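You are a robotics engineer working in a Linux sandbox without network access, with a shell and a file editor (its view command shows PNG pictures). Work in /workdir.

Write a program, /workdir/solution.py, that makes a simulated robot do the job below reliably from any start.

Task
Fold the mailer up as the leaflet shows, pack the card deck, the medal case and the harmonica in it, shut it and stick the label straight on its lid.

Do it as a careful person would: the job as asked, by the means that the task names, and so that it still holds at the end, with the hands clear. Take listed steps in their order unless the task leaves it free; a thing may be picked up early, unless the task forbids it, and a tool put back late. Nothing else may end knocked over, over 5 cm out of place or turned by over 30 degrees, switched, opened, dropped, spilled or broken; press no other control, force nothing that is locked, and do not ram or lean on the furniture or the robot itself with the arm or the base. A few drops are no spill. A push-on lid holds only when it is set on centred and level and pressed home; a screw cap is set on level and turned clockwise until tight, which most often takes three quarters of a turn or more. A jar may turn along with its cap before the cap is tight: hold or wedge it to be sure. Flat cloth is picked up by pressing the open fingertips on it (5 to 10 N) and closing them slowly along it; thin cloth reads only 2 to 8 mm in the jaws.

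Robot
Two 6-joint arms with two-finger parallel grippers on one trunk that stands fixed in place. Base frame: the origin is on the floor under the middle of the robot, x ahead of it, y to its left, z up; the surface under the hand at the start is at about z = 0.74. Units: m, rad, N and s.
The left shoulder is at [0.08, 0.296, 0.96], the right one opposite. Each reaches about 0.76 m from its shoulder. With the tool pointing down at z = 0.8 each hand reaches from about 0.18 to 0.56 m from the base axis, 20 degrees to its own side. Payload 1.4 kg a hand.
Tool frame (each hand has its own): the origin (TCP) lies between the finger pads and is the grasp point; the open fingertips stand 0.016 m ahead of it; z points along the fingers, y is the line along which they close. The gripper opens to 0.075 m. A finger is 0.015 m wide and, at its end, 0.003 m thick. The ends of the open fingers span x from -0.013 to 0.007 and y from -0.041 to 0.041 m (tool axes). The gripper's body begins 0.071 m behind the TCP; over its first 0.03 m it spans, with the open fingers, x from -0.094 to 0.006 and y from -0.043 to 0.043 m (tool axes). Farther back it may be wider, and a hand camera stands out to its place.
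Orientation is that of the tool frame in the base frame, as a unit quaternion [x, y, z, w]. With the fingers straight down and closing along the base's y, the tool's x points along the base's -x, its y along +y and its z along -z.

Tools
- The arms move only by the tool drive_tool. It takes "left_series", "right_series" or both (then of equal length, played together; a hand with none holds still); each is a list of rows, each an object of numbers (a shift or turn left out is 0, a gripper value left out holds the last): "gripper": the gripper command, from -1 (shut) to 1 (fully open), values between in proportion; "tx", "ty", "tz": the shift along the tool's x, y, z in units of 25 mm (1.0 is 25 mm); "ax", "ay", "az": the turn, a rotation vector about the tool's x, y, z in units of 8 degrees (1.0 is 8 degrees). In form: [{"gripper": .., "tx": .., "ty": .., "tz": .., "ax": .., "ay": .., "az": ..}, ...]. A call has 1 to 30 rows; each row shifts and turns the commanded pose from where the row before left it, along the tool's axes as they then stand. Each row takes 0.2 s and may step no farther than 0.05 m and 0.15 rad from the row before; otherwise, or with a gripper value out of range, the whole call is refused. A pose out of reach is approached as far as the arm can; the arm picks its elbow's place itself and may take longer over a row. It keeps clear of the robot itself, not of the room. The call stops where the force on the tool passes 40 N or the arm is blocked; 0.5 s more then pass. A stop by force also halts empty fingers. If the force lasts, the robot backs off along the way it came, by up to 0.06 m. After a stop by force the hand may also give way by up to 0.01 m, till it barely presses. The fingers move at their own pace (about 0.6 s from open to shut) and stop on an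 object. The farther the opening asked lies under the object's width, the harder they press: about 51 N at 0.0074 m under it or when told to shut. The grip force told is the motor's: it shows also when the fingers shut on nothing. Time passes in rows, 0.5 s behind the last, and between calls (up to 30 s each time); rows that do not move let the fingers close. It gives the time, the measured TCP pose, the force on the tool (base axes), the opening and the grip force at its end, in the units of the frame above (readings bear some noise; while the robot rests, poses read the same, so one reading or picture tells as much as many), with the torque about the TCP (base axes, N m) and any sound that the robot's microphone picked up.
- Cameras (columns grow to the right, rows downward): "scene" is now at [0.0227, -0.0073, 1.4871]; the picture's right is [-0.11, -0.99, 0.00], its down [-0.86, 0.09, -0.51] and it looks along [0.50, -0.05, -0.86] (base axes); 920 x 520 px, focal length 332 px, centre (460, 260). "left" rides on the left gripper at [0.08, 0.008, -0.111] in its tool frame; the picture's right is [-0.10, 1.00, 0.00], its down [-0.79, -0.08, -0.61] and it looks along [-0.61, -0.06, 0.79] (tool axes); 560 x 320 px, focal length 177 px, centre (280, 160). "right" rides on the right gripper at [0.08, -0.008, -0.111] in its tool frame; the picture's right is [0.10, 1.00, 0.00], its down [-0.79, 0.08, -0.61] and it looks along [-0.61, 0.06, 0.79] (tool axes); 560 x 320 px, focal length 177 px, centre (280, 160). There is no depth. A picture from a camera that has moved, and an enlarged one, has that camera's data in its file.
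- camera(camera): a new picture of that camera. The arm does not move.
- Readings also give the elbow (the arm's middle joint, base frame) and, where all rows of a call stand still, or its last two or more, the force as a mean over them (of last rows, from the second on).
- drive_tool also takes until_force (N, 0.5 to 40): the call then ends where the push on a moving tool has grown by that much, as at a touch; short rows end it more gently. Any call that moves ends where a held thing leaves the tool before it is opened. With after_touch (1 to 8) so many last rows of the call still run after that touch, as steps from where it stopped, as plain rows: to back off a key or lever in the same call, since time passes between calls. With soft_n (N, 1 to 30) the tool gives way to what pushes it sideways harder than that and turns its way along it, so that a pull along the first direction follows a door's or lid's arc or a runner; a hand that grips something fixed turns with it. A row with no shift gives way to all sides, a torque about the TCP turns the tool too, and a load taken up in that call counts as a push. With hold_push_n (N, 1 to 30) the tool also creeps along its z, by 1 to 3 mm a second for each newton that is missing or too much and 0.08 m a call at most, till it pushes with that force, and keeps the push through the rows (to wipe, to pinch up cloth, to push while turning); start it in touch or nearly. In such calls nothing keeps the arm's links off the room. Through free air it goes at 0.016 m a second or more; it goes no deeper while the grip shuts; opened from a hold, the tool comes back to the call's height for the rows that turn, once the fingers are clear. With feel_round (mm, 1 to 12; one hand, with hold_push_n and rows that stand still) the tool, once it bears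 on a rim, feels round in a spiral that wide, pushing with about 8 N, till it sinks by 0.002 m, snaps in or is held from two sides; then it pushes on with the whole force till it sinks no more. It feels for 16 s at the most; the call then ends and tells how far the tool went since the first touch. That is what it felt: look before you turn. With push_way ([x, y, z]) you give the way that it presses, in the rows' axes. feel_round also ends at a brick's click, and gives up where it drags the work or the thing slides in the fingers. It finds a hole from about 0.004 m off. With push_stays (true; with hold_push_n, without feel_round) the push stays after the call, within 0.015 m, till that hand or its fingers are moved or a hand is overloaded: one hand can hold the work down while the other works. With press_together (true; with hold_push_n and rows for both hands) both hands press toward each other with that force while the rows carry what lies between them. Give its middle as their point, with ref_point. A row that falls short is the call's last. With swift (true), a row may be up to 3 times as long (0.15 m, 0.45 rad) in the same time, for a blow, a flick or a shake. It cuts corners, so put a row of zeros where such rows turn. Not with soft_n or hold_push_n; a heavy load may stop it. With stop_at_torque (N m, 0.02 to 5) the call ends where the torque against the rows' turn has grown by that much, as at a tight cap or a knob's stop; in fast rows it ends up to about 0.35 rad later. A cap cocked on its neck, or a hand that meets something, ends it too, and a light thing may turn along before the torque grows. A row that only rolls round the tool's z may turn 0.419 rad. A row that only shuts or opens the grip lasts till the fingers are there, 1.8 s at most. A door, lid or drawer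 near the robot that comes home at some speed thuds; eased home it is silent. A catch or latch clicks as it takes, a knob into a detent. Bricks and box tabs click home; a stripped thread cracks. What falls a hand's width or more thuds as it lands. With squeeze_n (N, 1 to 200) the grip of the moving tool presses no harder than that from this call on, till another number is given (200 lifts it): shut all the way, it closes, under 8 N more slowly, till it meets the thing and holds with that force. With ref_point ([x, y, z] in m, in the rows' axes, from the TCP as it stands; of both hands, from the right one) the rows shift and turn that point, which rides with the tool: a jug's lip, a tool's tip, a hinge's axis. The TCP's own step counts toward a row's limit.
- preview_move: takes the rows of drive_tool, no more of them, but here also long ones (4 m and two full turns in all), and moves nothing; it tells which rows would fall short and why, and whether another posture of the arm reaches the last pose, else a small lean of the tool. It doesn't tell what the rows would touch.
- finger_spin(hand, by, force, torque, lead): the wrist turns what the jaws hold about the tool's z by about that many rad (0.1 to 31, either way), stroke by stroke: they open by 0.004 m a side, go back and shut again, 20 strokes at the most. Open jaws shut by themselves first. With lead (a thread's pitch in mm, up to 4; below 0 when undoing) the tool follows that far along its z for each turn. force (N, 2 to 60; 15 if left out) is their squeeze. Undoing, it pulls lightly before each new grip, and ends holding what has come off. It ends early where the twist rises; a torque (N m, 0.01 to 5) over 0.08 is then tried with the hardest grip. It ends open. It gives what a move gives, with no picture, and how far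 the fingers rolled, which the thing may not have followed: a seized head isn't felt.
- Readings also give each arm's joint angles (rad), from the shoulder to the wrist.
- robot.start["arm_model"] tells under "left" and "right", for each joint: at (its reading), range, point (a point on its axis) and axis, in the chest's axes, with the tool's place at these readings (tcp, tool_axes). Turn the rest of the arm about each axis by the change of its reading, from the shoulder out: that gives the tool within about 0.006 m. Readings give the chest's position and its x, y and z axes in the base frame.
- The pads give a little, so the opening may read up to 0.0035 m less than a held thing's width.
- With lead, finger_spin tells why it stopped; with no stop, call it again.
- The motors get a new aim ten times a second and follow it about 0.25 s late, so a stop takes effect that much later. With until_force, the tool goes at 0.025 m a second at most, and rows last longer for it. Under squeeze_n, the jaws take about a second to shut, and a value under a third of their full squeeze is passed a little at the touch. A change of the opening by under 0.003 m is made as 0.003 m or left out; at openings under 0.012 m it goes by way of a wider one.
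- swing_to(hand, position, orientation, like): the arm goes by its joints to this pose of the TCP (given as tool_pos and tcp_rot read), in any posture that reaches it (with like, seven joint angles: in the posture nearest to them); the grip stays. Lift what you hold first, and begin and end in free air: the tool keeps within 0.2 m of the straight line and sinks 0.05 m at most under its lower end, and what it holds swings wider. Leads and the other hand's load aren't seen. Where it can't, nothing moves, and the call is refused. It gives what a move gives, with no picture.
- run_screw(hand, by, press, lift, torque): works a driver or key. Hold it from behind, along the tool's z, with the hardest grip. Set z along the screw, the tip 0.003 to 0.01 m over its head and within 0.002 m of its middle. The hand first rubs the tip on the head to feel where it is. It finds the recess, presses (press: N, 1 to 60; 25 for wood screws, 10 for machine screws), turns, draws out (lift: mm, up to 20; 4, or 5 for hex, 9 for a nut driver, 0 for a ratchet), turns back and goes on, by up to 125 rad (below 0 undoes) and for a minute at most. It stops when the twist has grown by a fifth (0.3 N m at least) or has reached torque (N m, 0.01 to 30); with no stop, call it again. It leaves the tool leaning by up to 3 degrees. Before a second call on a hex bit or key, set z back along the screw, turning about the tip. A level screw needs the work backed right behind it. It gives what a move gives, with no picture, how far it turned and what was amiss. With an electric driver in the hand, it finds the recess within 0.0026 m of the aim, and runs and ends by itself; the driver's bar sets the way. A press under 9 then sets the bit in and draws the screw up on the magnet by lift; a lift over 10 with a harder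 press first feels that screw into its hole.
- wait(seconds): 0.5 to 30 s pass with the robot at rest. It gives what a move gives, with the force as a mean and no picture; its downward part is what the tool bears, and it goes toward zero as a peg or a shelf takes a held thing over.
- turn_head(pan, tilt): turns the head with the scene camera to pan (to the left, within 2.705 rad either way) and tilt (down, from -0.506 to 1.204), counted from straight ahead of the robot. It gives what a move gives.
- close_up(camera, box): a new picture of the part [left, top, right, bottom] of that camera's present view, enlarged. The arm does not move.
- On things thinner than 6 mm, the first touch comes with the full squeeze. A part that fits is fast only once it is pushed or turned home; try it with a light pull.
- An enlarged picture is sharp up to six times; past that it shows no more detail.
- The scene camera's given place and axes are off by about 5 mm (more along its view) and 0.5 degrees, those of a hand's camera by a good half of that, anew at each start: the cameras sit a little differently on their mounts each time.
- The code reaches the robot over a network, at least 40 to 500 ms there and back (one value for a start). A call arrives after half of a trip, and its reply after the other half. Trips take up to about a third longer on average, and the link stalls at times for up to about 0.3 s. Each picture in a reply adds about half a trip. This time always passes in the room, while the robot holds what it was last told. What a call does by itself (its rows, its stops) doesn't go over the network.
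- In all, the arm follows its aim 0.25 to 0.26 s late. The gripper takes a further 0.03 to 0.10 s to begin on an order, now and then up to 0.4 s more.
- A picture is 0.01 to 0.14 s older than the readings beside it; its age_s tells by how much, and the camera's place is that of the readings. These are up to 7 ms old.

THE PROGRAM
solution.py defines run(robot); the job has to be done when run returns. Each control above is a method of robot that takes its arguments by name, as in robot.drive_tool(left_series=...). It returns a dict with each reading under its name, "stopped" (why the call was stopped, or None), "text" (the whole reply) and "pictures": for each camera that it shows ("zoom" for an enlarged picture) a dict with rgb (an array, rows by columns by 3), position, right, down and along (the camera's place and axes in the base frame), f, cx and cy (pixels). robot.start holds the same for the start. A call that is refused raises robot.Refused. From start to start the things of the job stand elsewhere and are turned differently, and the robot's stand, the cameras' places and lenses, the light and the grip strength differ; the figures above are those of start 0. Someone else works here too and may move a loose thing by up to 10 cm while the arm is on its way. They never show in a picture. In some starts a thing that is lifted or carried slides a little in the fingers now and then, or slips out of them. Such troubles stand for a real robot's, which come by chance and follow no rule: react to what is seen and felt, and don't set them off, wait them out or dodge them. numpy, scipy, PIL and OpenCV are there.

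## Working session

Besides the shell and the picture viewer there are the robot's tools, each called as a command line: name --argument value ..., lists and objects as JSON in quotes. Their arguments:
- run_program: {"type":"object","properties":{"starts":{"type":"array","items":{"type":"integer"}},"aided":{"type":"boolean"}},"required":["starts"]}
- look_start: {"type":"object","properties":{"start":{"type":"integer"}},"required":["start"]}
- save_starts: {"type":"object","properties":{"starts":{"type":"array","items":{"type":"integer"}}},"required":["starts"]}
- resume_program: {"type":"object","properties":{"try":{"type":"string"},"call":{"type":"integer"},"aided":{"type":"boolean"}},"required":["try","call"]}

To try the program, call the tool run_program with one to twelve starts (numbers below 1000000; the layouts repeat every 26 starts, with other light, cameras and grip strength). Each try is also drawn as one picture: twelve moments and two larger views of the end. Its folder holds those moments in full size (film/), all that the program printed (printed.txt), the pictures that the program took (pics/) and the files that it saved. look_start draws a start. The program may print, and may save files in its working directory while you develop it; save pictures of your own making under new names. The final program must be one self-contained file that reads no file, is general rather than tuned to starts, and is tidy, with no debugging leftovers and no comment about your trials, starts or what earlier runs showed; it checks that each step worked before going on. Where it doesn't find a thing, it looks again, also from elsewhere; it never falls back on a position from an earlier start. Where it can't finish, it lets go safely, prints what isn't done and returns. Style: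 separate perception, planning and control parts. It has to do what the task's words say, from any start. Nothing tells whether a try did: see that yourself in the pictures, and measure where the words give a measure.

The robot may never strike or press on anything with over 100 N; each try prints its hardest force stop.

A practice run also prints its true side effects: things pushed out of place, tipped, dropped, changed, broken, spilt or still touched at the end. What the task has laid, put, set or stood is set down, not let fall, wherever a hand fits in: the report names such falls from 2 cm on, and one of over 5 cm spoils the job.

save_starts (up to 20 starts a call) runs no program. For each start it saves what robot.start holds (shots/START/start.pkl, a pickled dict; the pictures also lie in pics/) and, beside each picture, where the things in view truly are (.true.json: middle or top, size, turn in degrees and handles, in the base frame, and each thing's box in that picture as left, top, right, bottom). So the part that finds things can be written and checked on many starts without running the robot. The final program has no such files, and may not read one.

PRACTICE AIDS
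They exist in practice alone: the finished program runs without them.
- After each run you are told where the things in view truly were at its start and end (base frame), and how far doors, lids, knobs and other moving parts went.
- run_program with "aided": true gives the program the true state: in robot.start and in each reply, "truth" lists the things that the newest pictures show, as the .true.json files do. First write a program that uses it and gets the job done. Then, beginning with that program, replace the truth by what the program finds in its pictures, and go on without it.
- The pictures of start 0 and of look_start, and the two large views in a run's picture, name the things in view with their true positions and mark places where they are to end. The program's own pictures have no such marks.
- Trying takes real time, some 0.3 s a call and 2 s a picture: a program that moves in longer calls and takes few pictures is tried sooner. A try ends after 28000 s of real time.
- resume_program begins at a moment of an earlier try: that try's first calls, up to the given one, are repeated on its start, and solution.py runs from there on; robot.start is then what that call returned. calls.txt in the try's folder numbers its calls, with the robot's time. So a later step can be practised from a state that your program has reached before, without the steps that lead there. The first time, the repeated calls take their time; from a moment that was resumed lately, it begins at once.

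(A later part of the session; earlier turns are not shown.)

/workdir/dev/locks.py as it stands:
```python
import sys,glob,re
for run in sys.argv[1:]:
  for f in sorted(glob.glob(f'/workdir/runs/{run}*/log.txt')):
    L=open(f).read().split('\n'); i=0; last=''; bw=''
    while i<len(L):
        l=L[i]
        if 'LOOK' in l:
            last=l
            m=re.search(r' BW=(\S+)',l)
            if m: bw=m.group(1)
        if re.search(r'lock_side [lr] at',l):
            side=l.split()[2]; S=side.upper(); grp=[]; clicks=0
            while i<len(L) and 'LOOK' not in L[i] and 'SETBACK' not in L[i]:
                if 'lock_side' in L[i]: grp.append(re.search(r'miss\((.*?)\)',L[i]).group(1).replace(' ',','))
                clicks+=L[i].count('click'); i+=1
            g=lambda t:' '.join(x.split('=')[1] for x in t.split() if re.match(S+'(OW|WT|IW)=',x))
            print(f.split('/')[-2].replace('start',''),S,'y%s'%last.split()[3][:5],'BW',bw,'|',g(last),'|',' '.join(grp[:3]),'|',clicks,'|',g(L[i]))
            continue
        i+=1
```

```bash
cd /workdir; grep -E "SETBACK|GAVE|FAILED|STOP|REFUSED|NOWAY" runs/094_*/log.txt | cut -c1-220; python3 dev/locks.py 094
```

```text
runs/094_start81/log.txt:   STOP 89 stopped in row 25 (right hand): the force on the tool passed its limit at 40 N (the readings are from after the stop); the commanded pose is now the measured one
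runs/094_start81/log.txt:  SETBACK 91 a move was stopped: stopped in row 25 (right hand): the force on the tool passed its limit at 40 N (the readings are from after the stop); the commanded pose is now the measured one 
runs/094_start87/log.txt:   STOP 390 stopped in row 6 (left hand): the held thing left the tool; the commanded pose is now the measured one
runs/094_start87/log.txt:  SETBACK 392 a move was stopped: stopped in row 6 (left hand): the held thing left the tool; the commanded pose is now the measured one < tr travel glide send halt
runs/094_start87/log.txt:   NOWAY slack 1.11 [-0.    0.42  1.53  0.41  1.61 -0.1 ] [0.81 0.46 1.76 0.35 1.94 0.59] 0.0
runs/094_start87/log.txt:   STOP 484 stopped in row 5 (right hand): the held thing left the tool; the commanded pose is now the measured one
runs/094_start87/log.txt:  SETBACK 486 a move was stopped: stopped in row 5 (right hand): the held thing left the tool; the commanded pose is now the measured one < send halt
runs/094_start99/log.txt:   STOP 242 stopped in row 2 (right hand): the held thing left the tool; the commanded pose is now the measured one
runs/094_start99/log.txt:  SETBACK 244 a move was stopped: stopped in row 2 (right hand): the held thing left the tool; the commanded pose is now the measured one < send halt
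runs/094_start99/log.txt:  SETBACK 247 the right arm would meet the robot's body < stand_back draw_out
runs/094_start99/log.txt:  SETBACK 507 the lid does not come down < <module> shut_lid lower_lid
runs/094_start99/log.txt:  SETBACK 608 the box cannot be moved into place < <module> shut_lid place_box
runs/094_start99/log.txt:  SETBACK 777 the box cannot be moved into place < <module> shut_lid place_box
runs/094_start99/log.txt:  SETBACK 869 the lid does not come down < <module> shut_lid lower_lid
runs/094_start99/log.txt:  SETBACK 933 the box cannot be moved into place < <module> shut_lid place_box
runs/094_start99/log.txt:  SETBACK 1103 the lid does not shut < _run_code <module> shut_lid
runs/094_start99/log.txt:  SETBACK 1219 the box cannot be moved into place < <module> shut_lid place_box
runs/094_start99/log.txt:GAVE UP 9 the box cannot be moved into place
094_100 R y0.014 BW 82(80) | 49 48 18(21) | 2,0,-3 1,-1,-2 2,-0,-4 | 2 | 88(90) 87(95) 86(85)
094_100 L y0.002 BW 88 | 48 52 10(13) | -1,-1,-3 -0,-2,-4 -1,0,-2 | 2 | 88(90) 87(95) 87(85)
094_101 R y-0.00 BW 81(80) | 49 50 18(23) | 2,-2,-3 2,-3,-2 3,0,-4 | 2 | 91(90) 85(95) 84(85)
094_101 L y0.000 BW 88 | 48 46 11 | -1,-2,-4 -0,-3,-5 -1,1,-2 | 2 | 88(90) 88(95) 88(85)
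094_81 R y-0.00 BW 80(80) | 48 49 14(25) | 2,-2,-5 2,-3,-3 2,-1,-3 | 2 | 90(90) 85(95) 85(86)
094_81 L y0.000 BW 87 | 49 49 11(13) | -2,-1,-3 -0,-2,-5 -0,-1,-3 | 2 | 89(90) 89(95) 88(85)
094_83 R y-0.00 BW 81(80) | 48 51 13(23) | 3,-3,-6 2,-4,-5 3,-2,-4 | 0 | 52(52) 50(44) 63(69)
094_83 R y-0.00 BW 81(80) | 52(52) 50(44) 63(69) | 2,0,-0 2,-1,0 1,-0,-4 | 2 | 90(90) 85(95) 86(85)
094_83 L y0.004 BW 88 | 49 43 12(10) | -2,-1,-4 -1,-2,-5 -1,1,-2 | 2 | 87(90) 87(95) 88(85)
094_87 R y-0.00 BW 80(80) | 49 50 16(26) | 1,-0,-5 1,-2,-3 2,-1,-5 | 2 | 89(90) 86(95) 86(85)
094_87 L y0.001 BW 87 | 48 45 13 | -3,-2,-3 -2,-3,-4 -1,1,-1 | 2 | 90(90) 93(95) 94(85)
094_89 R y-0.00 BW 83(82) | 50 51 18(28) | 1,0,-2 0,-1,-1 0,-1,-4 | 0 | 51(52) 51(41) 57(66)
094_89 R y-0.00 BW 83(82) | 51(52) 51(41) 57(66) | 2,2,-0 1,-1,0 1,-1,-4 | 2 | 90(90) 77(95) 74(85)
094_89 R y-0.00 BW 83(82) | 90(90) 77(95) 74(85) | -1,0,1 1,1,2 0,1,-2 | 0 | 90(90) 86(95) 86(85)
094_89 L y0.001 BW 87 | 49 45 12(8) | -3,-2,-4 -1,-2,-5 -0,0,-1 | 2 | 88(90) 88(95) 88(85)
094_90 R y0.015 BW 80(80) | 49 53 14(27) | 1,0,-2 2,-2,-2 2,-1,-6 | 2 | 89(90) 86(81) 87(98)
094_90 L y-0.00 BW 87 | 49 48 10(11) | -2,-3,-4 -1,-3,-6 -1,1,-1 | 2 | 88(90) 87(95) 88(85)
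094_91 R y0.045 BW 80(81) | 49 48 19(23) | 3,0,-3 2,-1,-1 3,-1,-4 | 2 | 89(90) 86(95) 86(85)
094_91 L y0.001 BW 87 | 49 45 9 | 0,-4,-4 -2,-5,-5 -1,0,-2 | 2 | 89(90) 87(95) 87(85)
094_92 R y-0.00 BW 80(80) | 49 48 19(23) | 1,-0,-2 2,-1,-2 2,0,-4 | 0 | 52(52) 48(43) 60(66)
094_92 R y-0.00 BW 80(80) | 52(52) 48(43) 60(66) | 1,1,-1 1,-0,-0 1,-0,-3 | 2 | 89(90) 85(95) 85(85)
094_92 L y0.002 BW 87 | 50 44 12(8) | -3,-2,-4 -1,-3,-6 0,0,-1 | 2 | 89(90) 86(95) 86(85)
094_93 R y0.029 BW 82(81) | 49 45 14(22) | 3,0,-4 2,-1,-3 2,0,-3 | 2 | 89(90) 85(95) 85(85)
094_93 L y0.003 BW 88 | 50 43 13(7) | -2,-3,-4 -2,-3,-6 -1,1,-2 | 2 | 89(90) 86(95) 86(85)
094_96 R y-0.00 BW 79(81) | 49 49 18(23) | 2,-0,-2 1,-2,-1 2,-0,-4 | 2 | 91(90) 85(95) 86(85)
094_96 L y0.002 BW 86 | 51 48 13(14) | -3,-2,-2 -1,-3,-3 -1,-0,-3 | 2 | 88(90) 87(95) 87(85)
094_99 R y-0.00 BW 79(80) | 49 50 13(22) | 2,0,-2 1,-0,-1 2,-0,-4 | 0 | 
094_99 R y-0.00 BW 81 | 88(109) | -2,1,1 -0,-1,1 1,-1,-4 | 0 | 52(52) 51(47) 61(66)
094_99 R y-0.00 BW 81 | 52(52) 51(47) 61(66) | 2,1,-1 1,0,1 2,-0,-4 | 0 | 52(52) 52(47) 61(66)
094_99 R y-0.00 BW 81 | 52(52) 52(47) 61(66) | 2,0,1 1,-1,1 2,-1,-4 | 0 | 89(90) 86(70) 88(109)
094_99 L y0.003 BW 86 | 49 45 12(10) | -2,-1,-4 -1,-2,-5 -0,0,-1 | 2 | 90(90) 86(95) 87(85)
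```

```bash
cd /workdir; cat src/g4_walls.py
```

```text
# ======================================================================
# The job: folding the walls
# ======================================================================

def back_off(bench, side, path, out, share=0.7):
    """Let a flap spring back slowly, by going back along its stroke."""
    back = [w.slack() for w in path[::-1]][:int(share * len(path)):2]
    bench.control.move(side, *back, back[-1].but(0.03 * out + 0.03 * EZ), pace=0.02)


def flick_up(bench, side, crease, push):
    """Feel for the table and for a flat flap's edge, and bend the flap so that a finger fits under it."""
    control, hand, path = bench.control, bench.hands[side], flick(bench.mailer, crease, push)
    first, out = path[0].slack(), -unit(path[0].force)
    bench.travel(side, first.but(0.009 * out + 0.014 * EZ))
    control.move(side, first.but(0.009 * out), first.but(0.009 * out, force=-3 * EZ), pace=0.006)
    offset = -hand.miss()[2] * EZ
    control.move(side, *[first.but(offset, force=path[0].force - down * EZ) for down in (3, 0.5)], pace=0.006)
    offset -= out * np.clip(hand.miss() @ out, -0.01, 0.01)
    control.move(side, *[w.but(offset) for w in path[1:]], pace=0.012)
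    control.move(side, path[-3].slack(offset), path[-3].slack(0.03 * out + 0.02 * EZ), pace=0.015)


def go_under(bench, side, path, out):
    """Bring a finger under a raised edge and go along a stroke from there."""
    bench.travel(side, path[0].slack(0.025 * out + 0.004 * EZ))
    bench.control.move(side, path[0].slack(0.01 * out), path[0].slack())
    if -bench.hands[side].miss() @ out > 0.012:
        bench.control.move(side, path[0].slack(0.03 * out + 0.01 * EZ))
        raise Setback("a finger does not get under the card")
    bench.control.move(side, *path, pace=0.013)


def hold_down(bench, side, spots, force, shapes, stroke, opening=0):
    """Press the card down at one of some spots, clear of the mailer's shapes and of the other hand's stroke.

    If the other hand holds the card now, it lets go only after this one has taken over."""
    spots, partner = place(bench.mailer.pose, [(x, y, CARD / 2) for x, y in spots]), bench.hands[OTHER[side]]
    taking_over = bool(partner.goal.force.any())
    others = postures_on(partner, stroke) + partner.postures() * taking_over
    hold, margin = plan_hold(bench.room, side, spots, some(shapes, 10), others, force, opening)
    if opening and margin < 0.004:
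        hold, margin = plan_hold(bench.room, side, spots, some(shapes, 10), others, force, 0)
    if hold is None:
        raise Setback("the mailer cannot be held down")
    if not taking_over:
        bench.park(partner.side)
    bench.press(side, hold)
    if taking_over:
        bench.release(partner.side)


def free_wing(bench, height):
    """Flick the left wing off the table till it rests at least so high."""
    mailer, hand = bench.mailer, bench.hands["right"]
    if edge_height(mailer, "back wall") > height:
        return
    hold_down(bench, "right", [(-0.03, 0.03), (-0.025, 0.015), (-0.02, 0)], 18, raising(mailer)[:11], flick(mailer, "back wall", 7))
    bench.control.move("right", hand.goal.but(force=hand.goal.force + mailer.way(0, 1, 0) * 2.5))
    for attempt in range(8):
        flick_up(bench, "left", "back wall", (7, 8, 6)[attempt % 3])
        bench.look({"back wall": (10, 8), "lid": (2, 4)}, ["left"])
        if edge_height(bench.mailer, "back wall") > 0.012:
            return bench.release("right")
    raise Setback("the back wall does not come off the table")


def lift_front_wall(bench):
    """The front wall is too stiff to be flicked: it is held down while the rest is rocked up, and then let go."""
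    for attempt in range(4):
        if bench.mailer.angles["front wall"] > 10 - attempt:
            return
        free_wing(bench, 0.012 + 0.006 * attempt)
        mailer, out = bench.mailer, bench.mailer.way(0, 1, 0)
        shapes = rocking(mailer)
        path = wing_lift(shapes, "front wall")
        hold_down(bench, "right", [(x, -0.098) for x in (-0.03, 0, 0.03)], 16, shapes, path)
        bench.room.mailer = shapes[0]
        go_under(bench, "left", path, out)
        back_off(bench, "left", path, out)
        bench.room.mailer = mailer.on_front_wall(28)
        bench.park("left")
        bench.release("right", 0.004)
        bench.room.mailer = mailer
        bench.look({"base": (4, 5), "front wall": (18, 8), "back wall": (mailer.angles["back wall"], 8)}, ["right"], 0.007)
    raise Setback("the front wall does not lift")


def lift_back_wall(bench):
    for attempt in range(4):
        if bench.mailer.angles["back wall"] > 20:
            return
        free_wing(bench, 0.012 + 0.006 * attempt)
        shapes, out = raising(bench.mailer), bench.mailer.way(0, 1, 0)
        path = wing_lift(shapes, "back wall")
        hold_down(bench, "right", [(x, y) for x in (-0.02, 0.02) for y in (-0.025, -0.005)], 18, shapes, path)
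        go_under(bench, "left", path, out)
        back_off(bench, "left", path, out)
        bench.look({"back wall": (25, 18), "front wall": (bench.mailer.angles["front wall"], 6)}, ["left"])
        bench.release("right")
    raise Setback("the back wall does not lift")


def fold_wall_over(bench, wall, spots, opening):
    """One hand shoves the wall over while the other holds the mailer down at one of some spots."""
    side, mailer, out = WALL_HANDS[wall], bench.mailer, bench.mailer.way(*PANELS[wall].outward)
    if mailer.angles[wall] > 65:
        return
    shapes = [mailer.folded({wall: angle}) for angle in np.linspace(mailer.angles[wall], 142, 10)]
    hold_down(bench, OTHER[side], spots, 19, shapes, wall_overfold(mailer, wall), opening)
    if bench.tipped > 3:
        bench.look({name: (mailer.angles[name], 6) for name in ("front wall", "back wall", "lid")}, slid=0.008)
    for _ in range(3):
        path = wall_overfold(bench.mailer, wall)
        go_under(bench, side, path, out)
        bench.control.wait(20)
        back_off(bench, side, path, out)
        bench.look({wall: (80, 15), **({"lid": (5, 8)} if wall == "back wall" else {})}, [side], 0.008)
        if bench.mailer.angles[wall] > 65:
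            return
    raise Setback(f"the {wall} does not stay up")


def fold_long_walls(bench):
    """Till its back wall is up, the mailer would tip over onto its lid; so the hands hold it down by turns."""
    lift_front_wall(bench)
    lift_back_wall(bench)
    fold_wall_over(bench, "front wall", [(x, y) for x in (-0.02, 0) for y in (0.03, 0.045)], 0)
    fold_wall_over(bench, "back wall", [(0.18, 0), (0.195, 0), (0.21, 0), (0.19, 0.015)], 0.06)
    for side, hand in bench.hands.items():
        if hand.goal.force.any():
            bench.release(side)


def slide_box(bench, grips, goal):
    """Take the box by its front wall, with one of some grips, and slide it to a goal; gives the grip."""
    bench.stand_back()
    bench.look({wall: (min(bench.mailer.angles[wall], 88), 6) for wall in WALL_HANDS}, slid=0.01)
    stages = stages_to(bench.mailer.folded({"front wall": 88}), goal)
    side, tilt = plan_box_grip(bench.room, grips, stages)
    bench.pinch(**{side: wall_pinch(bench.mailer, side, tilt=tilt)})
    bench.control.move(side, *[wall_pinch(stage, side, tilt=tilt) for stage in stages], pace=0.012)
    bench.room.mailer = stages[-1]
    return side, tilt


def hold_box_at(bench, side, goal):
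    """Bring the box to a goal and hold it down there by its front wall, with the arm well out of the other one's way."""
    grip = slide_box(bench, box_grips([side, OTHER[side]]), goal)
    if grip != (side, HOLD_TILT):
        bench.let_go(grip[0])
        slide_box(bench, [(side, HOLD_TILT)], goal)
    bench.control.move(side, bench.hands[side].goal.but(force=-15 * EZ), pace=0.012)
    bench.look({"front wall": (88, 6)}, slid=0.008)


def fold_ear(bench, side, ear):
    for _ in range(3):
        if bench.mailer.angles[ear] > 76:
            return
        path, _ = plan_pokes(bench.room, side, ear_touches(bench.mailer, ear))
        if path is None:
            break
        back, out = -path[0].axes[:, 2], bench.mailer.way(SIGN[side], 0, 0)
        bench.travel(side, stand_off(bench.room, side, path[0], [0.03 * back + 0.01 * EZ, 0.025 * (out + EZ), 0.015 * back, 0.01 * out]))
        bench.control.move(side, *path, pace=0.01)
        bench.control.wait(10)
        easing = [w.slack() for w in path[:len(path) // 3 - 1:-2]]
        bench.control.move(side, *easing, easing[-1].drawn_back(0.03).but(0.02 * EZ), pace=0.015)
        bench.look({ear: (80, 20), "back wall": (bench.mailer.angles["back wall"], 6)}, [side])
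    if bench.mailer.angles[ear] <= 76:
        raise Setback(f"the {ear} does not stay in")


def straighten_back_wall(bench, side):
    mailer, ear = bench.mailer, side + " back ear"
    bench.pinch(0.026, **{side: ear_pinch(mailer, side, mailer.angles["back wall"], mailer.angles[ear], 0)})
    bench.control.move(side, ear_pinch(mailer, side, 93, 92, 0).but(force=1.5 * mailer.way(0, -1, -1)), pace=0.01)
    bench.control.wait(10)
    bench.control.move(side, ear_pinch(mailer, side, 85, 88, 0))
    bench.let_go(side, opening=0.026)
    bench.look({"back wall": (85, 6), ear: (85, 8)}, [side])


def expect_side(side, angles, spreads):
    return {side + part: pair for part, pair in zip(ROLL, zip(angles, spreads))}


def roll_side(bench, side):
    """Lift a side and bend its top over the ears, so that it stays well bent when it springs back."""
    out, crease = bench.mailer.way(SIGN[side], 0, 0), side + " outer wall"
    for attempt in range(6):
        if roll_angle(bench.mailer, side) > 90 and bench.mailer.angles[side + " wall top"] > 35:
            return
        if edge_height(bench.mailer, crease) < 0.015 + 0.005 * attempt:
            flick_up(bench, side, crease, 4 + attempt % 3 / 2)
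            bench.look(expect_side(side, (8, 3, 3), (8, 7, 7)), [side])
        if edge_height(bench.mailer, crease) > 0.01:
            path = side_roll(bench.mailer, side)
            go_under(bench, side, path, out)
            bench.control.wait(12)
            last = path[-1].slack()
            bench.control.move(side, last, last.but(0.03 * EZ - 0.01 * out), last.but(0.11 * EZ), pace=0.015)
            bench.look(expect_side(side, (45, 45, 15), (18, 20, 12)), [side])
    raise Setback(f"the {side} side does not roll")


def side_closed(mailer, side):
    return mailer.angles[side + " outer wall"] > 80 and roll_angle(mailer, side) > 245


def lock_side(bench, side):
    """Close the rolled side round the ears and press its tabs home; they go in only once the jaws ease off."""
    control, (around, shut, palm, leant) = bench.control, side_closing(bench.mailer, side)
    if side_closed(bench.mailer, side):
        path = [shut.drawn_back(depth, opening=around.opening) for depth in (0.05, 0)]
    else:
        path = [*side_clasp(bench.mailer, side), around]
    bench.travel(side, path[0].drawn_back(0.045))
    control.move(side, *path)
    for play in (0.003, 0.002, 0.004):
        control.move(side, *[shut] * 5, pace=0.004)
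        eased = palm.but(opening=bench.hands[side].opening + play)
        control.move(side, *[eased.but(force=-force * EZ) for force in (4, 4, 4, 4, 4, 4, 24, 24, 24, 3, 3)])
        if control.clicks >= 2:
            break
    free = leant.but(opening=around.opening)
    control.move(side, *[leant.but(force=-force * EZ) for force in (3, 3, 12, 24, 24)],
                 *[free.but(force=-24 * EZ)] * 3, free, free.but(0.01 * EZ), free.but(0.09 * EZ), pace=0.012)
    bench.look(expect_side(side, (85, 85, 85), (15, 15, 15)), [side])


def fold_side(bench, side):
    """Fold in a side's two ears and roll its double wall over them, till its two tabs have clicked home."""
    if min(bench.mailer.angles[wall] for wall in WALL_HANDS) < 55:
        fold_long_walls(bench)
    hold_box_at(bench, OTHER[side], bench.stations[side])
    if roll_angle(bench.mailer, side) < 45:
        for ear in (" back ear", " front ear"):
            fold_ear(bench, side, side + ear)
        if bench.mailer.angles["back wall"] < 81:
            straighten_back_wall(bench, side)
        bench.control.clicks = 0
    for _ in range(3):
        if not side_closed(bench.mailer, side):
            roll_side(bench, side)
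        lock_side(bench, side)
        if side_closed(bench.mailer, side) and bench.control.clicks >= 2:
            break
    if not side_closed(bench.mailer, side):
        raise Setback(f"the {side} side does not lock")
    bench.let_go(OTHER[side])
```

```bash
cd /workdir; cat src/h_run.py; cat src/g1_bench.py; grep -n "" runs/094_start99/log.txt | sed -n 1,400p | grep -nE "STEP|step|lock|SETBACK|STOP|click" | cut -c1-200 | head -60
```

```text
# ======================================================================
# The job: its steps
# ======================================================================

def side_creases(side):
    return ["front wall", "back wall"] + [side + part for part in (" front ear", " back ear", *ROLL)]


# Each step goes on from whatever state the mailer is in; the creases are those that it may leave changed.
STEPS = (("find the mailer", find_mailer, None),
         ("calibrate the left arm", lambda bench: calibrate(bench, "left"), None),
         ("calibrate the right arm", lambda bench: calibrate(bench, "right"), None),
         ("make room for the mailer", clear_ground, None),
         ("lay the blank ready", lay_blank, None),
         ("fold the long walls", fold_long_walls, ["base", "front wall", "back wall", "lid"]),
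         ("fold the right side", lambda bench: fold_side(bench, "right"), side_creases("right")),
         ("fold the left side", lambda bench: fold_side(bench, "left"), side_creases("left")),
         ("pack the items", pack, ["lid"]),
         ("shut the lid", shut_lid, ["lid", "tuck flap", *WINGS]),
         ("stick the label on", stick_label, ["lid"]),
         ("press the label down", press_label, ["lid"]),
         ("have the label straight", check_label, ["lid"]))
TRIES = 7


def recover(bench, creases):
    """After a setback: take the hands away and see anew how the mailer and a lost item lie."""
    bench.stand_back()
    if creases:
        find_mailer_again(bench, creases)
    if bench.lost:
        lost, bench.lost = bench.lost, None
        with suppress(Setback):
            find_things(bench, [lost])


def carry_out(bench, step, creases):
    """Try a step till it works; gives what stood in its way the last time, or None."""
    trouble = None
    for _ in range(TRIES):
        try:
            if trouble:
                recover(bench, creases)
            step(bench)
            return None
        except (Setback, bench.robot.Refused) as setback:
            trouble = str(setback)
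    return trouble


def run(robot):
    bench = Bench(robot)
    for number, (name, step, creases) in enumerate(STEPS):
        trouble = carry_out(bench, step, creases)
        if trouble:
            bench.stand_back()
            print(f"Stopped, as {trouble}. Not done: " + "; ".join(name for name, _, _ in STEPS[number:]) + ".")
            return
    print("The mailer is folded, packed, shut and labelled.")


# ======================================================================
# The job: moves and looks that all steps share
# ======================================================================

class Bench:
    """The robot at its table: control, cameras and the picture of the room that they share."""

    def __init__(self, robot):
        self.robot = robot
        self.control = Controller(robot)
        self.hands = self.control.hands
        self.eyes = Eyes(robot, self.hands)
        self.room = Room(self.hands)
        self.tipped = 0
        self.label = None
        self.label_way = None
        self.stations = None
        self.packed = []
        self.lost = None

    @property
    def mailer(self):
        return self.room.mailer

    def travel(self, side, waypoint, margin=0.02, skip=(), exact=True):
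        """Take a hand through free air to a waypoint."""
        hand = self.hands[side]
        q, slack = hand.arm.reach(waypoint.pose)
        opening = max(hand.opening, waypoint.opening or 0)
        routes = (self.room.route(side, hand.aim, q, opening, gap, skip) for gap in (margin, margin / 2, 0.002))
        route = next(filter(None, routes), None) if slack > -0.02 else None
        if route is None:
            raise Setback(f"the {side} hand has no clear way")
        self.control.glide(side, route, waypoint)
        if exact:
            self.control.confirm(side)

    def park(self, side, spot=(0.25, 0.33, 0.92)):
        hand, spot = self.hands[side], np.array(spot) * [1, -SIGN[side], 1]
        parked = Waypoint(poking(hand.arm, spot, 10), spot)
        if not np.allclose(hand.goal.pose, parked.pose, atol=0.002):
            self.travel(side, parked, exact=False)

    def measure(self, expected, hands, slid, alternatives=()):
        """The shape that fits new pictures best, and the share of the card that it gets wrong."""
        expected = {"base": (0, 0.1), **expected}
        guess = self.mailer.folded({name: angle for name, (angle, _) in expected.items()})
        spread = np.r_[slid, slid, 500 * slid, [expected.get(name, (0, 3))[1] for name in CREASES]]
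        corners = np.concatenate([place(T, PANELS[name].corners) for name, T in guess.frames().items()])
        views = [self.eyes.close_up(corners, 0.02 + 2 * slid)] + [self.eyes.from_hand(side) for side in hands]
        return fit_mailer(views, [guess, *map(guess.folded, alternatives)], spread, self.mailer)

    def look(self, expected=None, hands=(), slid=0.004):
        """Measure the mailer anew; `expected` gives an angle and its spread for creases that may have changed."""
        mailer, wrong = self.measure(expected or {}, hands, slid)
        if wrong > 0.22:
            raise Setback("the mailer does not lie as it should")
        self.room.mailer, self.tipped = mailer.folded({"base": 0}), mailer.angles["base"]

    def press(self, side, waypoint):
        self.travel(side, waypoint.drawn_back(0.04 + 0.1 * np.sin(np.radians(self.tipped))))
        self.control.move(side, waypoint.slack(), waypoint, pace=0.012)

    def release(self, side, pace=0.012):
        """Take a pressing hand off."""
        here = self.hands[side].here()
        self.control.move(side, here.but(0.003 * EZ), here.drawn_back(0.04), pace=pace)

    def pinch(self, opening=0.03, **grips):
        """Shut the jaws of one or both hands on the card."""
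        for side, waypoint in grips.items():
            self.travel(side, waypoint.drawn_back(0.045, opening=opening))
        self.control.follow(0.012, **{side: [w.slack(opening=opening)] + [w.slack(opening=0)] * 4 for side, w in grips.items()})
        if any(not 0.0007 < self.hands[side].opening < 0.006 for side in grips):
            raise Setback("the jaws have missed the card")

    def let_go(self, *sides, opening=0.03):
        self.control.settings = {"squeeze_n": 200}
        places = {side: self.hands[side].here() for side in sides}
        self.control.follow(0.012, **{side: [w] + [w.but(opening=opening)] * 2 for side, w in places.items()})
        self.control.follow(0.012, **{side: [way_out(self.hands[side].arm, w.but(opening=opening))] for side, w in places.items()})

    def engaged(self, side, gap):
        hand = self.hands[side]
        return self.room.clearance(side, hand.q, hand.opening, skip=["arm", "body"]) < gap

    def draw_out(self, side):
        """Open a hand and take it out of the card."""
        hand = self.hands[side]
        self.let_go(side, opening=min(hand.opening + 0.015, WIDE_OPEN))
        with suppress(Setback):
            for _ in range(2):
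                if self.engaged(side, 0.008):
                    self.control.move(side, way_out(hand.arm, hand.goal), pace=0.012)

    def stand_back(self):
        """Let go of whatever the hands hold or press on, the one that has held still last, and park them."""
        for hand in self.hands.values():
            hand.arm.load = NO_LOAD
        engaged = [side for side in sorted(SIDES, key=lambda side: side not in self.control.working) if self.engaged(side, 0.025)]
        for side in engaged * 3:
            if side in engaged:
                with suppress(Setback):
                    self.draw_out(side)
                    engaged.remove(side)
        for side in SIDES * 2:
            if side not in engaged:
                with suppress(Setback):
                    self.park(side)
130:130:   236 lock_side r at(82 24 18) miss(2 0 -2) F(-0 1 -2) w36
131:131:   237 lock_side r at(94 24 17) miss(1 -0 -1) F(-0 1 -2) w9
132:132:   239 lock_side r at(93 -34 80) miss(2 -0 -4) F(-1 1 -7) w12
133:133:   240 lock_side r at(94 26 17) miss(1 -2 -1) F(-0 -0 -1) w8
135:135:   STOP 242 stopped in row 2 (right hand): the held thing left the tool; the commanded pose is now the measured one
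136:136:  SETBACK 244 a move was stopped: stopped in row 2 (right hand): the held thing left the tool; the commanded pose is now the measured one < send halt
140:140:  SETBACK 247 the right arm would meet the robot's body < stand_back draw_out
152:152:   270 lock_side r at(97 23 15) miss(-2 1 1) F(-0 0 -0) w36
153:153:   271 lock_side r at(95 25 15) miss(-0 -1 1) F(-0 0 -0) w8
154:154:   273 lock_side r at(94 -33 80) miss(1 -1 -4) F(-1 1 -7) w11
155:155:   274 lock_side r at(95 27 18) miss(-0 -3 -2) F(0 -2 1) w9
156:156:   276 lock_side r at(94 -33 79) miss(1 -1 -3) F(-0 1 -6) w11
157:157:   277 lock_side r at(95 27 17) miss(-0 -3 -1) F(0 -1 1) w8
158:158:   279 lock_side r at(95 -33 80) miss(0 -1 -4) F(-1 1 -7) w13
159:159:   280 lock_side r at(90 -34 165) miss(0 0 1) F(1 -0 2) w36
162:162:   286 lock_side r at(82 23 17) miss(2 1 -1) F(-0 1 -2) w36
163:163:   287 lock_side r at(94 24 15) miss(1 0 1) F(-0 1 -1) w8
164:164:   289 lock_side r at(93 -34 80) miss(2 -0 -4) F(-1 2 -8) w12
165:165:   290 lock_side r at(94 25 17) miss(1 -1 -1) F(-0 -0 -0) w8
166:166:   292 lock_side r at(93 -34 80) miss(2 0 -4) F(-0 2 -7) w12
167:167:   293 lock_side r at(94 25 17) miss(1 -1 -1) F(0 -1 1) w8
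168:168:   295 lock_side r at(94 -34 79) miss(1 -0 -3) F(-2 2 -8) w13
169:169:   296 lock_side r at(89 -33 165) miss(1 -1 1) F(0 0 1) w36
172:172:   302 lock_side r at(82 24 15) miss(2 0 1) F(0 0 -1) w36
173:173:   303 lock_side r at(94 25 15) miss(1 -1 1) F(-0 0 -1) w8
174:174:   305 lock_side r at(93 -33 80) miss(2 -1 -4) F(-1 1 -6) w11
175:175:   306 lock_side r at(94 27 17) miss(1 -3 -1) F(0 -2 1) w8
176:176:   308 lock_side r at(93 -33 79) miss(2 -1 -3) F(-1 1 -7) w11
177:177:   309 lock_side r at(94 28 17) miss(1 -4 -1) F(0 -2 1) w8
178:178:   311 lock_side r at(94 -33 79) miss(1 -1 -3) F(-1 0 -6) w13
179:179:   312 lock_side r at(90 -33 166) miss(0 -1 -0) F(0 -0 1) w36
222:222:   381 lock_side l at(-82 25 20) miss(-2 -1 -4) F(0 1 -2) w35
223:223:   382 lock_side l at(-94 26 21) miss(-1 -2 -5) F(0 1 -2) w8
224:224:   TEXT 383 heard: click, click
225:225:   384 lock_side l at(-95 -34 77) miss(-0 0 -1) F(0 1 -5) w12
226:226:   385 lock_side l at(-90 -36 166) miss(-0 2 0) F(-1 -1 2) w36
317:317:  SETBACK 507 the lid does not come down < <module> shut_lid lower_lid
390:390:  SETBACK 608 the box cannot be moved into place < <module> shut_lid place_box
```

```bash
cd /workdir; cat src/f_control.py; cat dev/lg; cat exp/dbg.py | head -120
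```

```text
# ======================================================================
# Control
# ======================================================================

class Setback(Exception):
    """A step did not go as planned."""


class Hand:
    """One arm's model, what it was last told and what it last read."""

    def __init__(self, start, side):
        self.side = side
        self.arm = Arm(start, side)
        self.barred = []
        self.read(start)
        self.adopt_reading()

    def read(self, reply):
        axes = Rotation.from_quat(reply[self.side + "_tcp_rot"]).as_matrix()
        self.read_pose = frame(axes, reply[self.side + "_tool_pos"])
        self.q = self.arm.solve(self.read_pose)[0]
        self.opening = reply[self.side + "_width"]

    def adopt_reading(self):
        self.command = self.read_pose
        self.aim = self.q
        self.lead = np.zeros(6)
        self.goal = Waypoint(self.pose[:3, :3], place(self.pose, TIP), opening=self.opening)

    @property
    def pose(self):
        return self.arm.true_tool(self.q)

    def postures(self):
        """Joint angles and opening, as they are and as they are commanded."""
        return [(self.q, self.opening), (self.arm.solve(self.command)[0], self.opening)]

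    def from_barred(self, q):
        """A margin (m) from the postures in which the robot has found the arm too near its body."""
        return np.min([0.05 * np.linalg.norm(q - barred, axis=-1) - 0.02 for barred in self.barred] + [1 + 0 * q[..., 0]], axis=0)

    def body_gap(self, q):
        centres, radii = self.arm.spheres(q, self.opening)
        return np.min(np.minimum(PLATFORM.distance(centres), TRUNK.distance(centres)) - radii)

    def here(self):
        """The goal without its force, at the place that the tool has got to."""
        return self.goal.slack(-self.miss())

    def miss(self):
        """From where the goal's tool point is to where it should be."""
        return self.goal.target - place(self.pose, self.goal.point)

    def force(self):
        """The force that the tool exerts, from how far the soft joints trail their command."""
        torques = JOINT_STIFFNESS * (self.arm.solve(self.command)[0] - self.q)
        J = self.arm.jacobian(self.q, self.goal.point)[:3]
        weights = 1 / (JOINT_STIFFNESS * JOINT_LAG)
        return np.linalg.lstsq(J.T * weights[:, None], torques * weights, rcond=None)[0]

    def command_for(self, q, push):
        """The tool pose to command for the next joint aim: ahead of it by the joints' friction."""
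        self.lead = np.clip(self.lead + 2 * (q - self.aim), -JOINT_LAG, JOINT_LAG)
        self.aim = q
        return self.arm.tool(q + push + self.lead)

    def motor_aims(self, waypoints):
        """Joint angles at the waypoints, and what is added to them to exert the waypoints' forces."""
        q, _ = self.arm.reach(np.array([w.pose for w in waypoints]))
        J = [self.arm.jacobian(angles, w.point)[:3] for angles, w in zip(q, waypoints)]
        return q, np.array([j.T @ w.force for j, w in zip(J, waypoints)]) / JOINT_STIFFNESS


class Controller:
    """Turns waypoints into rows for the robot."""

    def __init__(self, robot):
        self.robot = robot
        self.hands = {side: Hand(robot.start, side) for side in SIDES}
        self.settings = {}
        self.working = []
        self.clicks = 0

    def take(self, reply):
        self.clicks += sum(line.count("click") for line in reply["text"].splitlines() if line.startswith("heard"))
        for hand in self.hands.values():
            hand.read(reply)
        return reply

    def wait(self, seconds):
        self.take(self.robot.wait(seconds=seconds))

    def follow(self, pace=0.008, **paths):
        """Lead each named hand through its waypoints; `pace` is the longest step (m) in 0.2 s."""
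        count = max(len(path) for path in paths.values())
        fine = {side: [] for side in paths}
        for i in range(count):
            legs = {}
            for side, path in paths.items():
                begin = fine[side][-1] if fine[side] else self.hands[side].goal
                legs[side] = (begin, path[min(i, len(path) - 1)])
            steps = max(self.steps_for(side, *leg, pace) for side, leg in legs.items())
            for side, (begin, end) in legs.items():
                fine[side] += [begin.toward(end, (k + 1) / steps) for k in range(steps)]
        self.play({side: (*self.hands[side].motor_aims(path), path) for side, path in fine.items()})

    def steps_for(self, side, begin, end, pace):
        hand = self.hands[side]
        q, push = hand.motor_aims([begin, end])
        first, last = hand.arm.tool(q + push)
        length = np.linalg.norm(last[:3, 3] - first[:3, 3])
        turn = np.linalg.norm(rotation_vector(first[:3, :3].T @ last[:3, :3]))
        return max(1, int(np.ceil(max(length / pace, turn / min(0.12, 10 * pace)))))

    def play(self, plans):
        """Send joint aims (angles, additions for force, waypoints) to the robot."""
        for side, (q, _, _) in plans.items():
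            if self.hands[side].body_gap(q) < min(0.002, self.hands[side].body_gap(self.hands[side].q) - 0.003):
                raise Setback(f"the {side} arm would meet the robot's body")
        rows = {side: [] for side in plans}
        for aims in zip(*(zip(*plan) for plan in plans.values())):
            hands = [self.hands[side] for side in plans]
            commands = [hand.command_for(q, push) for hand, (q, push, _) in zip(hands, aims)]
            steps = [inverse(hand.command) @ command for hand, command in zip(hands, commands)]
            parts = 1 + int(max(max(np.linalg.norm(step[:3, 3]) / 0.048, np.linalg.norm(rotation_vector(step[:3, :3])) / 0.145)
                                for step in steps))
            if len(rows[hands[0].side]) + parts > 30:
                self.send(rows)
                rows = {side: [] for side in plans}
            for hand, command, step, (_, _, goal) in zip(hands, commands, steps, aims):
                rows[hand.side] += self.rows_for(step, parts, goal.opening)
                hand.command = command
                hand.goal = goal.but(opening=hand.goal.opening if goal.opening is None else goal.opening)
        self.send(rows)

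    def send(self, rows):
        reply = self.take(self.robot.drive_tool(**{side + "_series": rows[side] for side in rows}, **self.settings))
        self.settings, self.working = {}, list(rows)
        if reply["stopped"]:
            self.halt(SIDES, "a move was stopped: " + reply["stopped"])
        for side in rows:
            if side + " hand out of reach" in reply["text"] and not self.confirm(side):
                if "the robot's body" in reply["text"]:
                    self.hands[side].barred.append(self.hands[side].aim)
                self.halt(rows, f"the {side} hand does not get there")

    def halt(self, sides, trouble):
        """Leave some hands where they have got to, and give up the move."""
        for side in sides:
            self.hands[side].adopt_reading()
            self.confirm(side)
        raise Setback(trouble)

    @staticmethod
    def rows_for(step, parts, opening):
        turn = rotation_vector(step[:3, :3]) / parts
        rows = []
        for k in range(parts):
            shift = rotation(-k * turn) @ step[:3, 3] / parts
            values = np.r_[shift / 0.025, np.degrees(turn) / 8]
            rows.append(dict(zip(("tx", "ty", "tz", "ax", "ay", "az"), map(float, values))))
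            if opening is not None:
                rows[-1]["gripper"] = float(np.clip(2 * opening / WIDE_OPEN - 1, -1, 1))
        return rows

    def move(self, side, *path, pace=0.008):
        self.follow(pace, **{side: list(path)})

    def glide(self, side, joints, end):
        """Go through free air along straight lines between joint angles, ending at the waypoint `end`."""
        q = [joints[0]]
        for a, b in zip(joints[:-1], joints[1:]):
            steps = int(np.ceil(np.abs((b - a) / [0.08, 0.08, 0.1, 0.14, 0.14, 0.14]).max() + 1e-9))
            q += list(np.linspace(a, b, steps + 1)[1:])
        q = np.array(q[1:])
        self.play({side: (q, 0 * q, [end] * len(q))})

    def confirm(self, side):
        """Restate the command in absolute terms, as the robot alters rows that come too near itself."""
        command = self.hands[side].command
        try:
            self.take(self.robot.swing_to(hand=side, position=command[:3, 3].tolist(),
                                          orientation=Rotation.from_matrix(command[:3, :3]).as_quat().tolist()))
        except self.robot.Refused:
            return False
        return True

    def grip(self, side, force):
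        """Shut the jaws on a thing, pressing no harder than `force` (N)."""
        self.settings = {"squeeze_n": force}
        self.move(side, *[self.hands[side].goal.but(opening=0)] * 6)
#!/bin/bash
# dev/lg run_start from to
sed -n "/$2/,/${3:-ZZZZ}/p" runs/0$1/log.txt | cut -c1-${4:-170}
_tr = Bench.travel
def tr(s, side, w, margin=.02, skip=(), exact=True):
    try: _tr(s, side, w, margin, skip, exact)
    except Setback:
        h = s.hands[side]; q, slack = h.arm.reach(w.pose); op = max(h.opening, w.opening or 0)
        log('   NOWAY slack %.2f' % slack, np.round(h.aim, 2), np.round(q, 2), op)
        for x in (h.aim, q): log('     ', {k: (mm(a), mm(b)) for k, (a, b) in s.room.gaps(side, x, op).items() if min(a, b) < .03})
        raise
Bench.travel = tr
```

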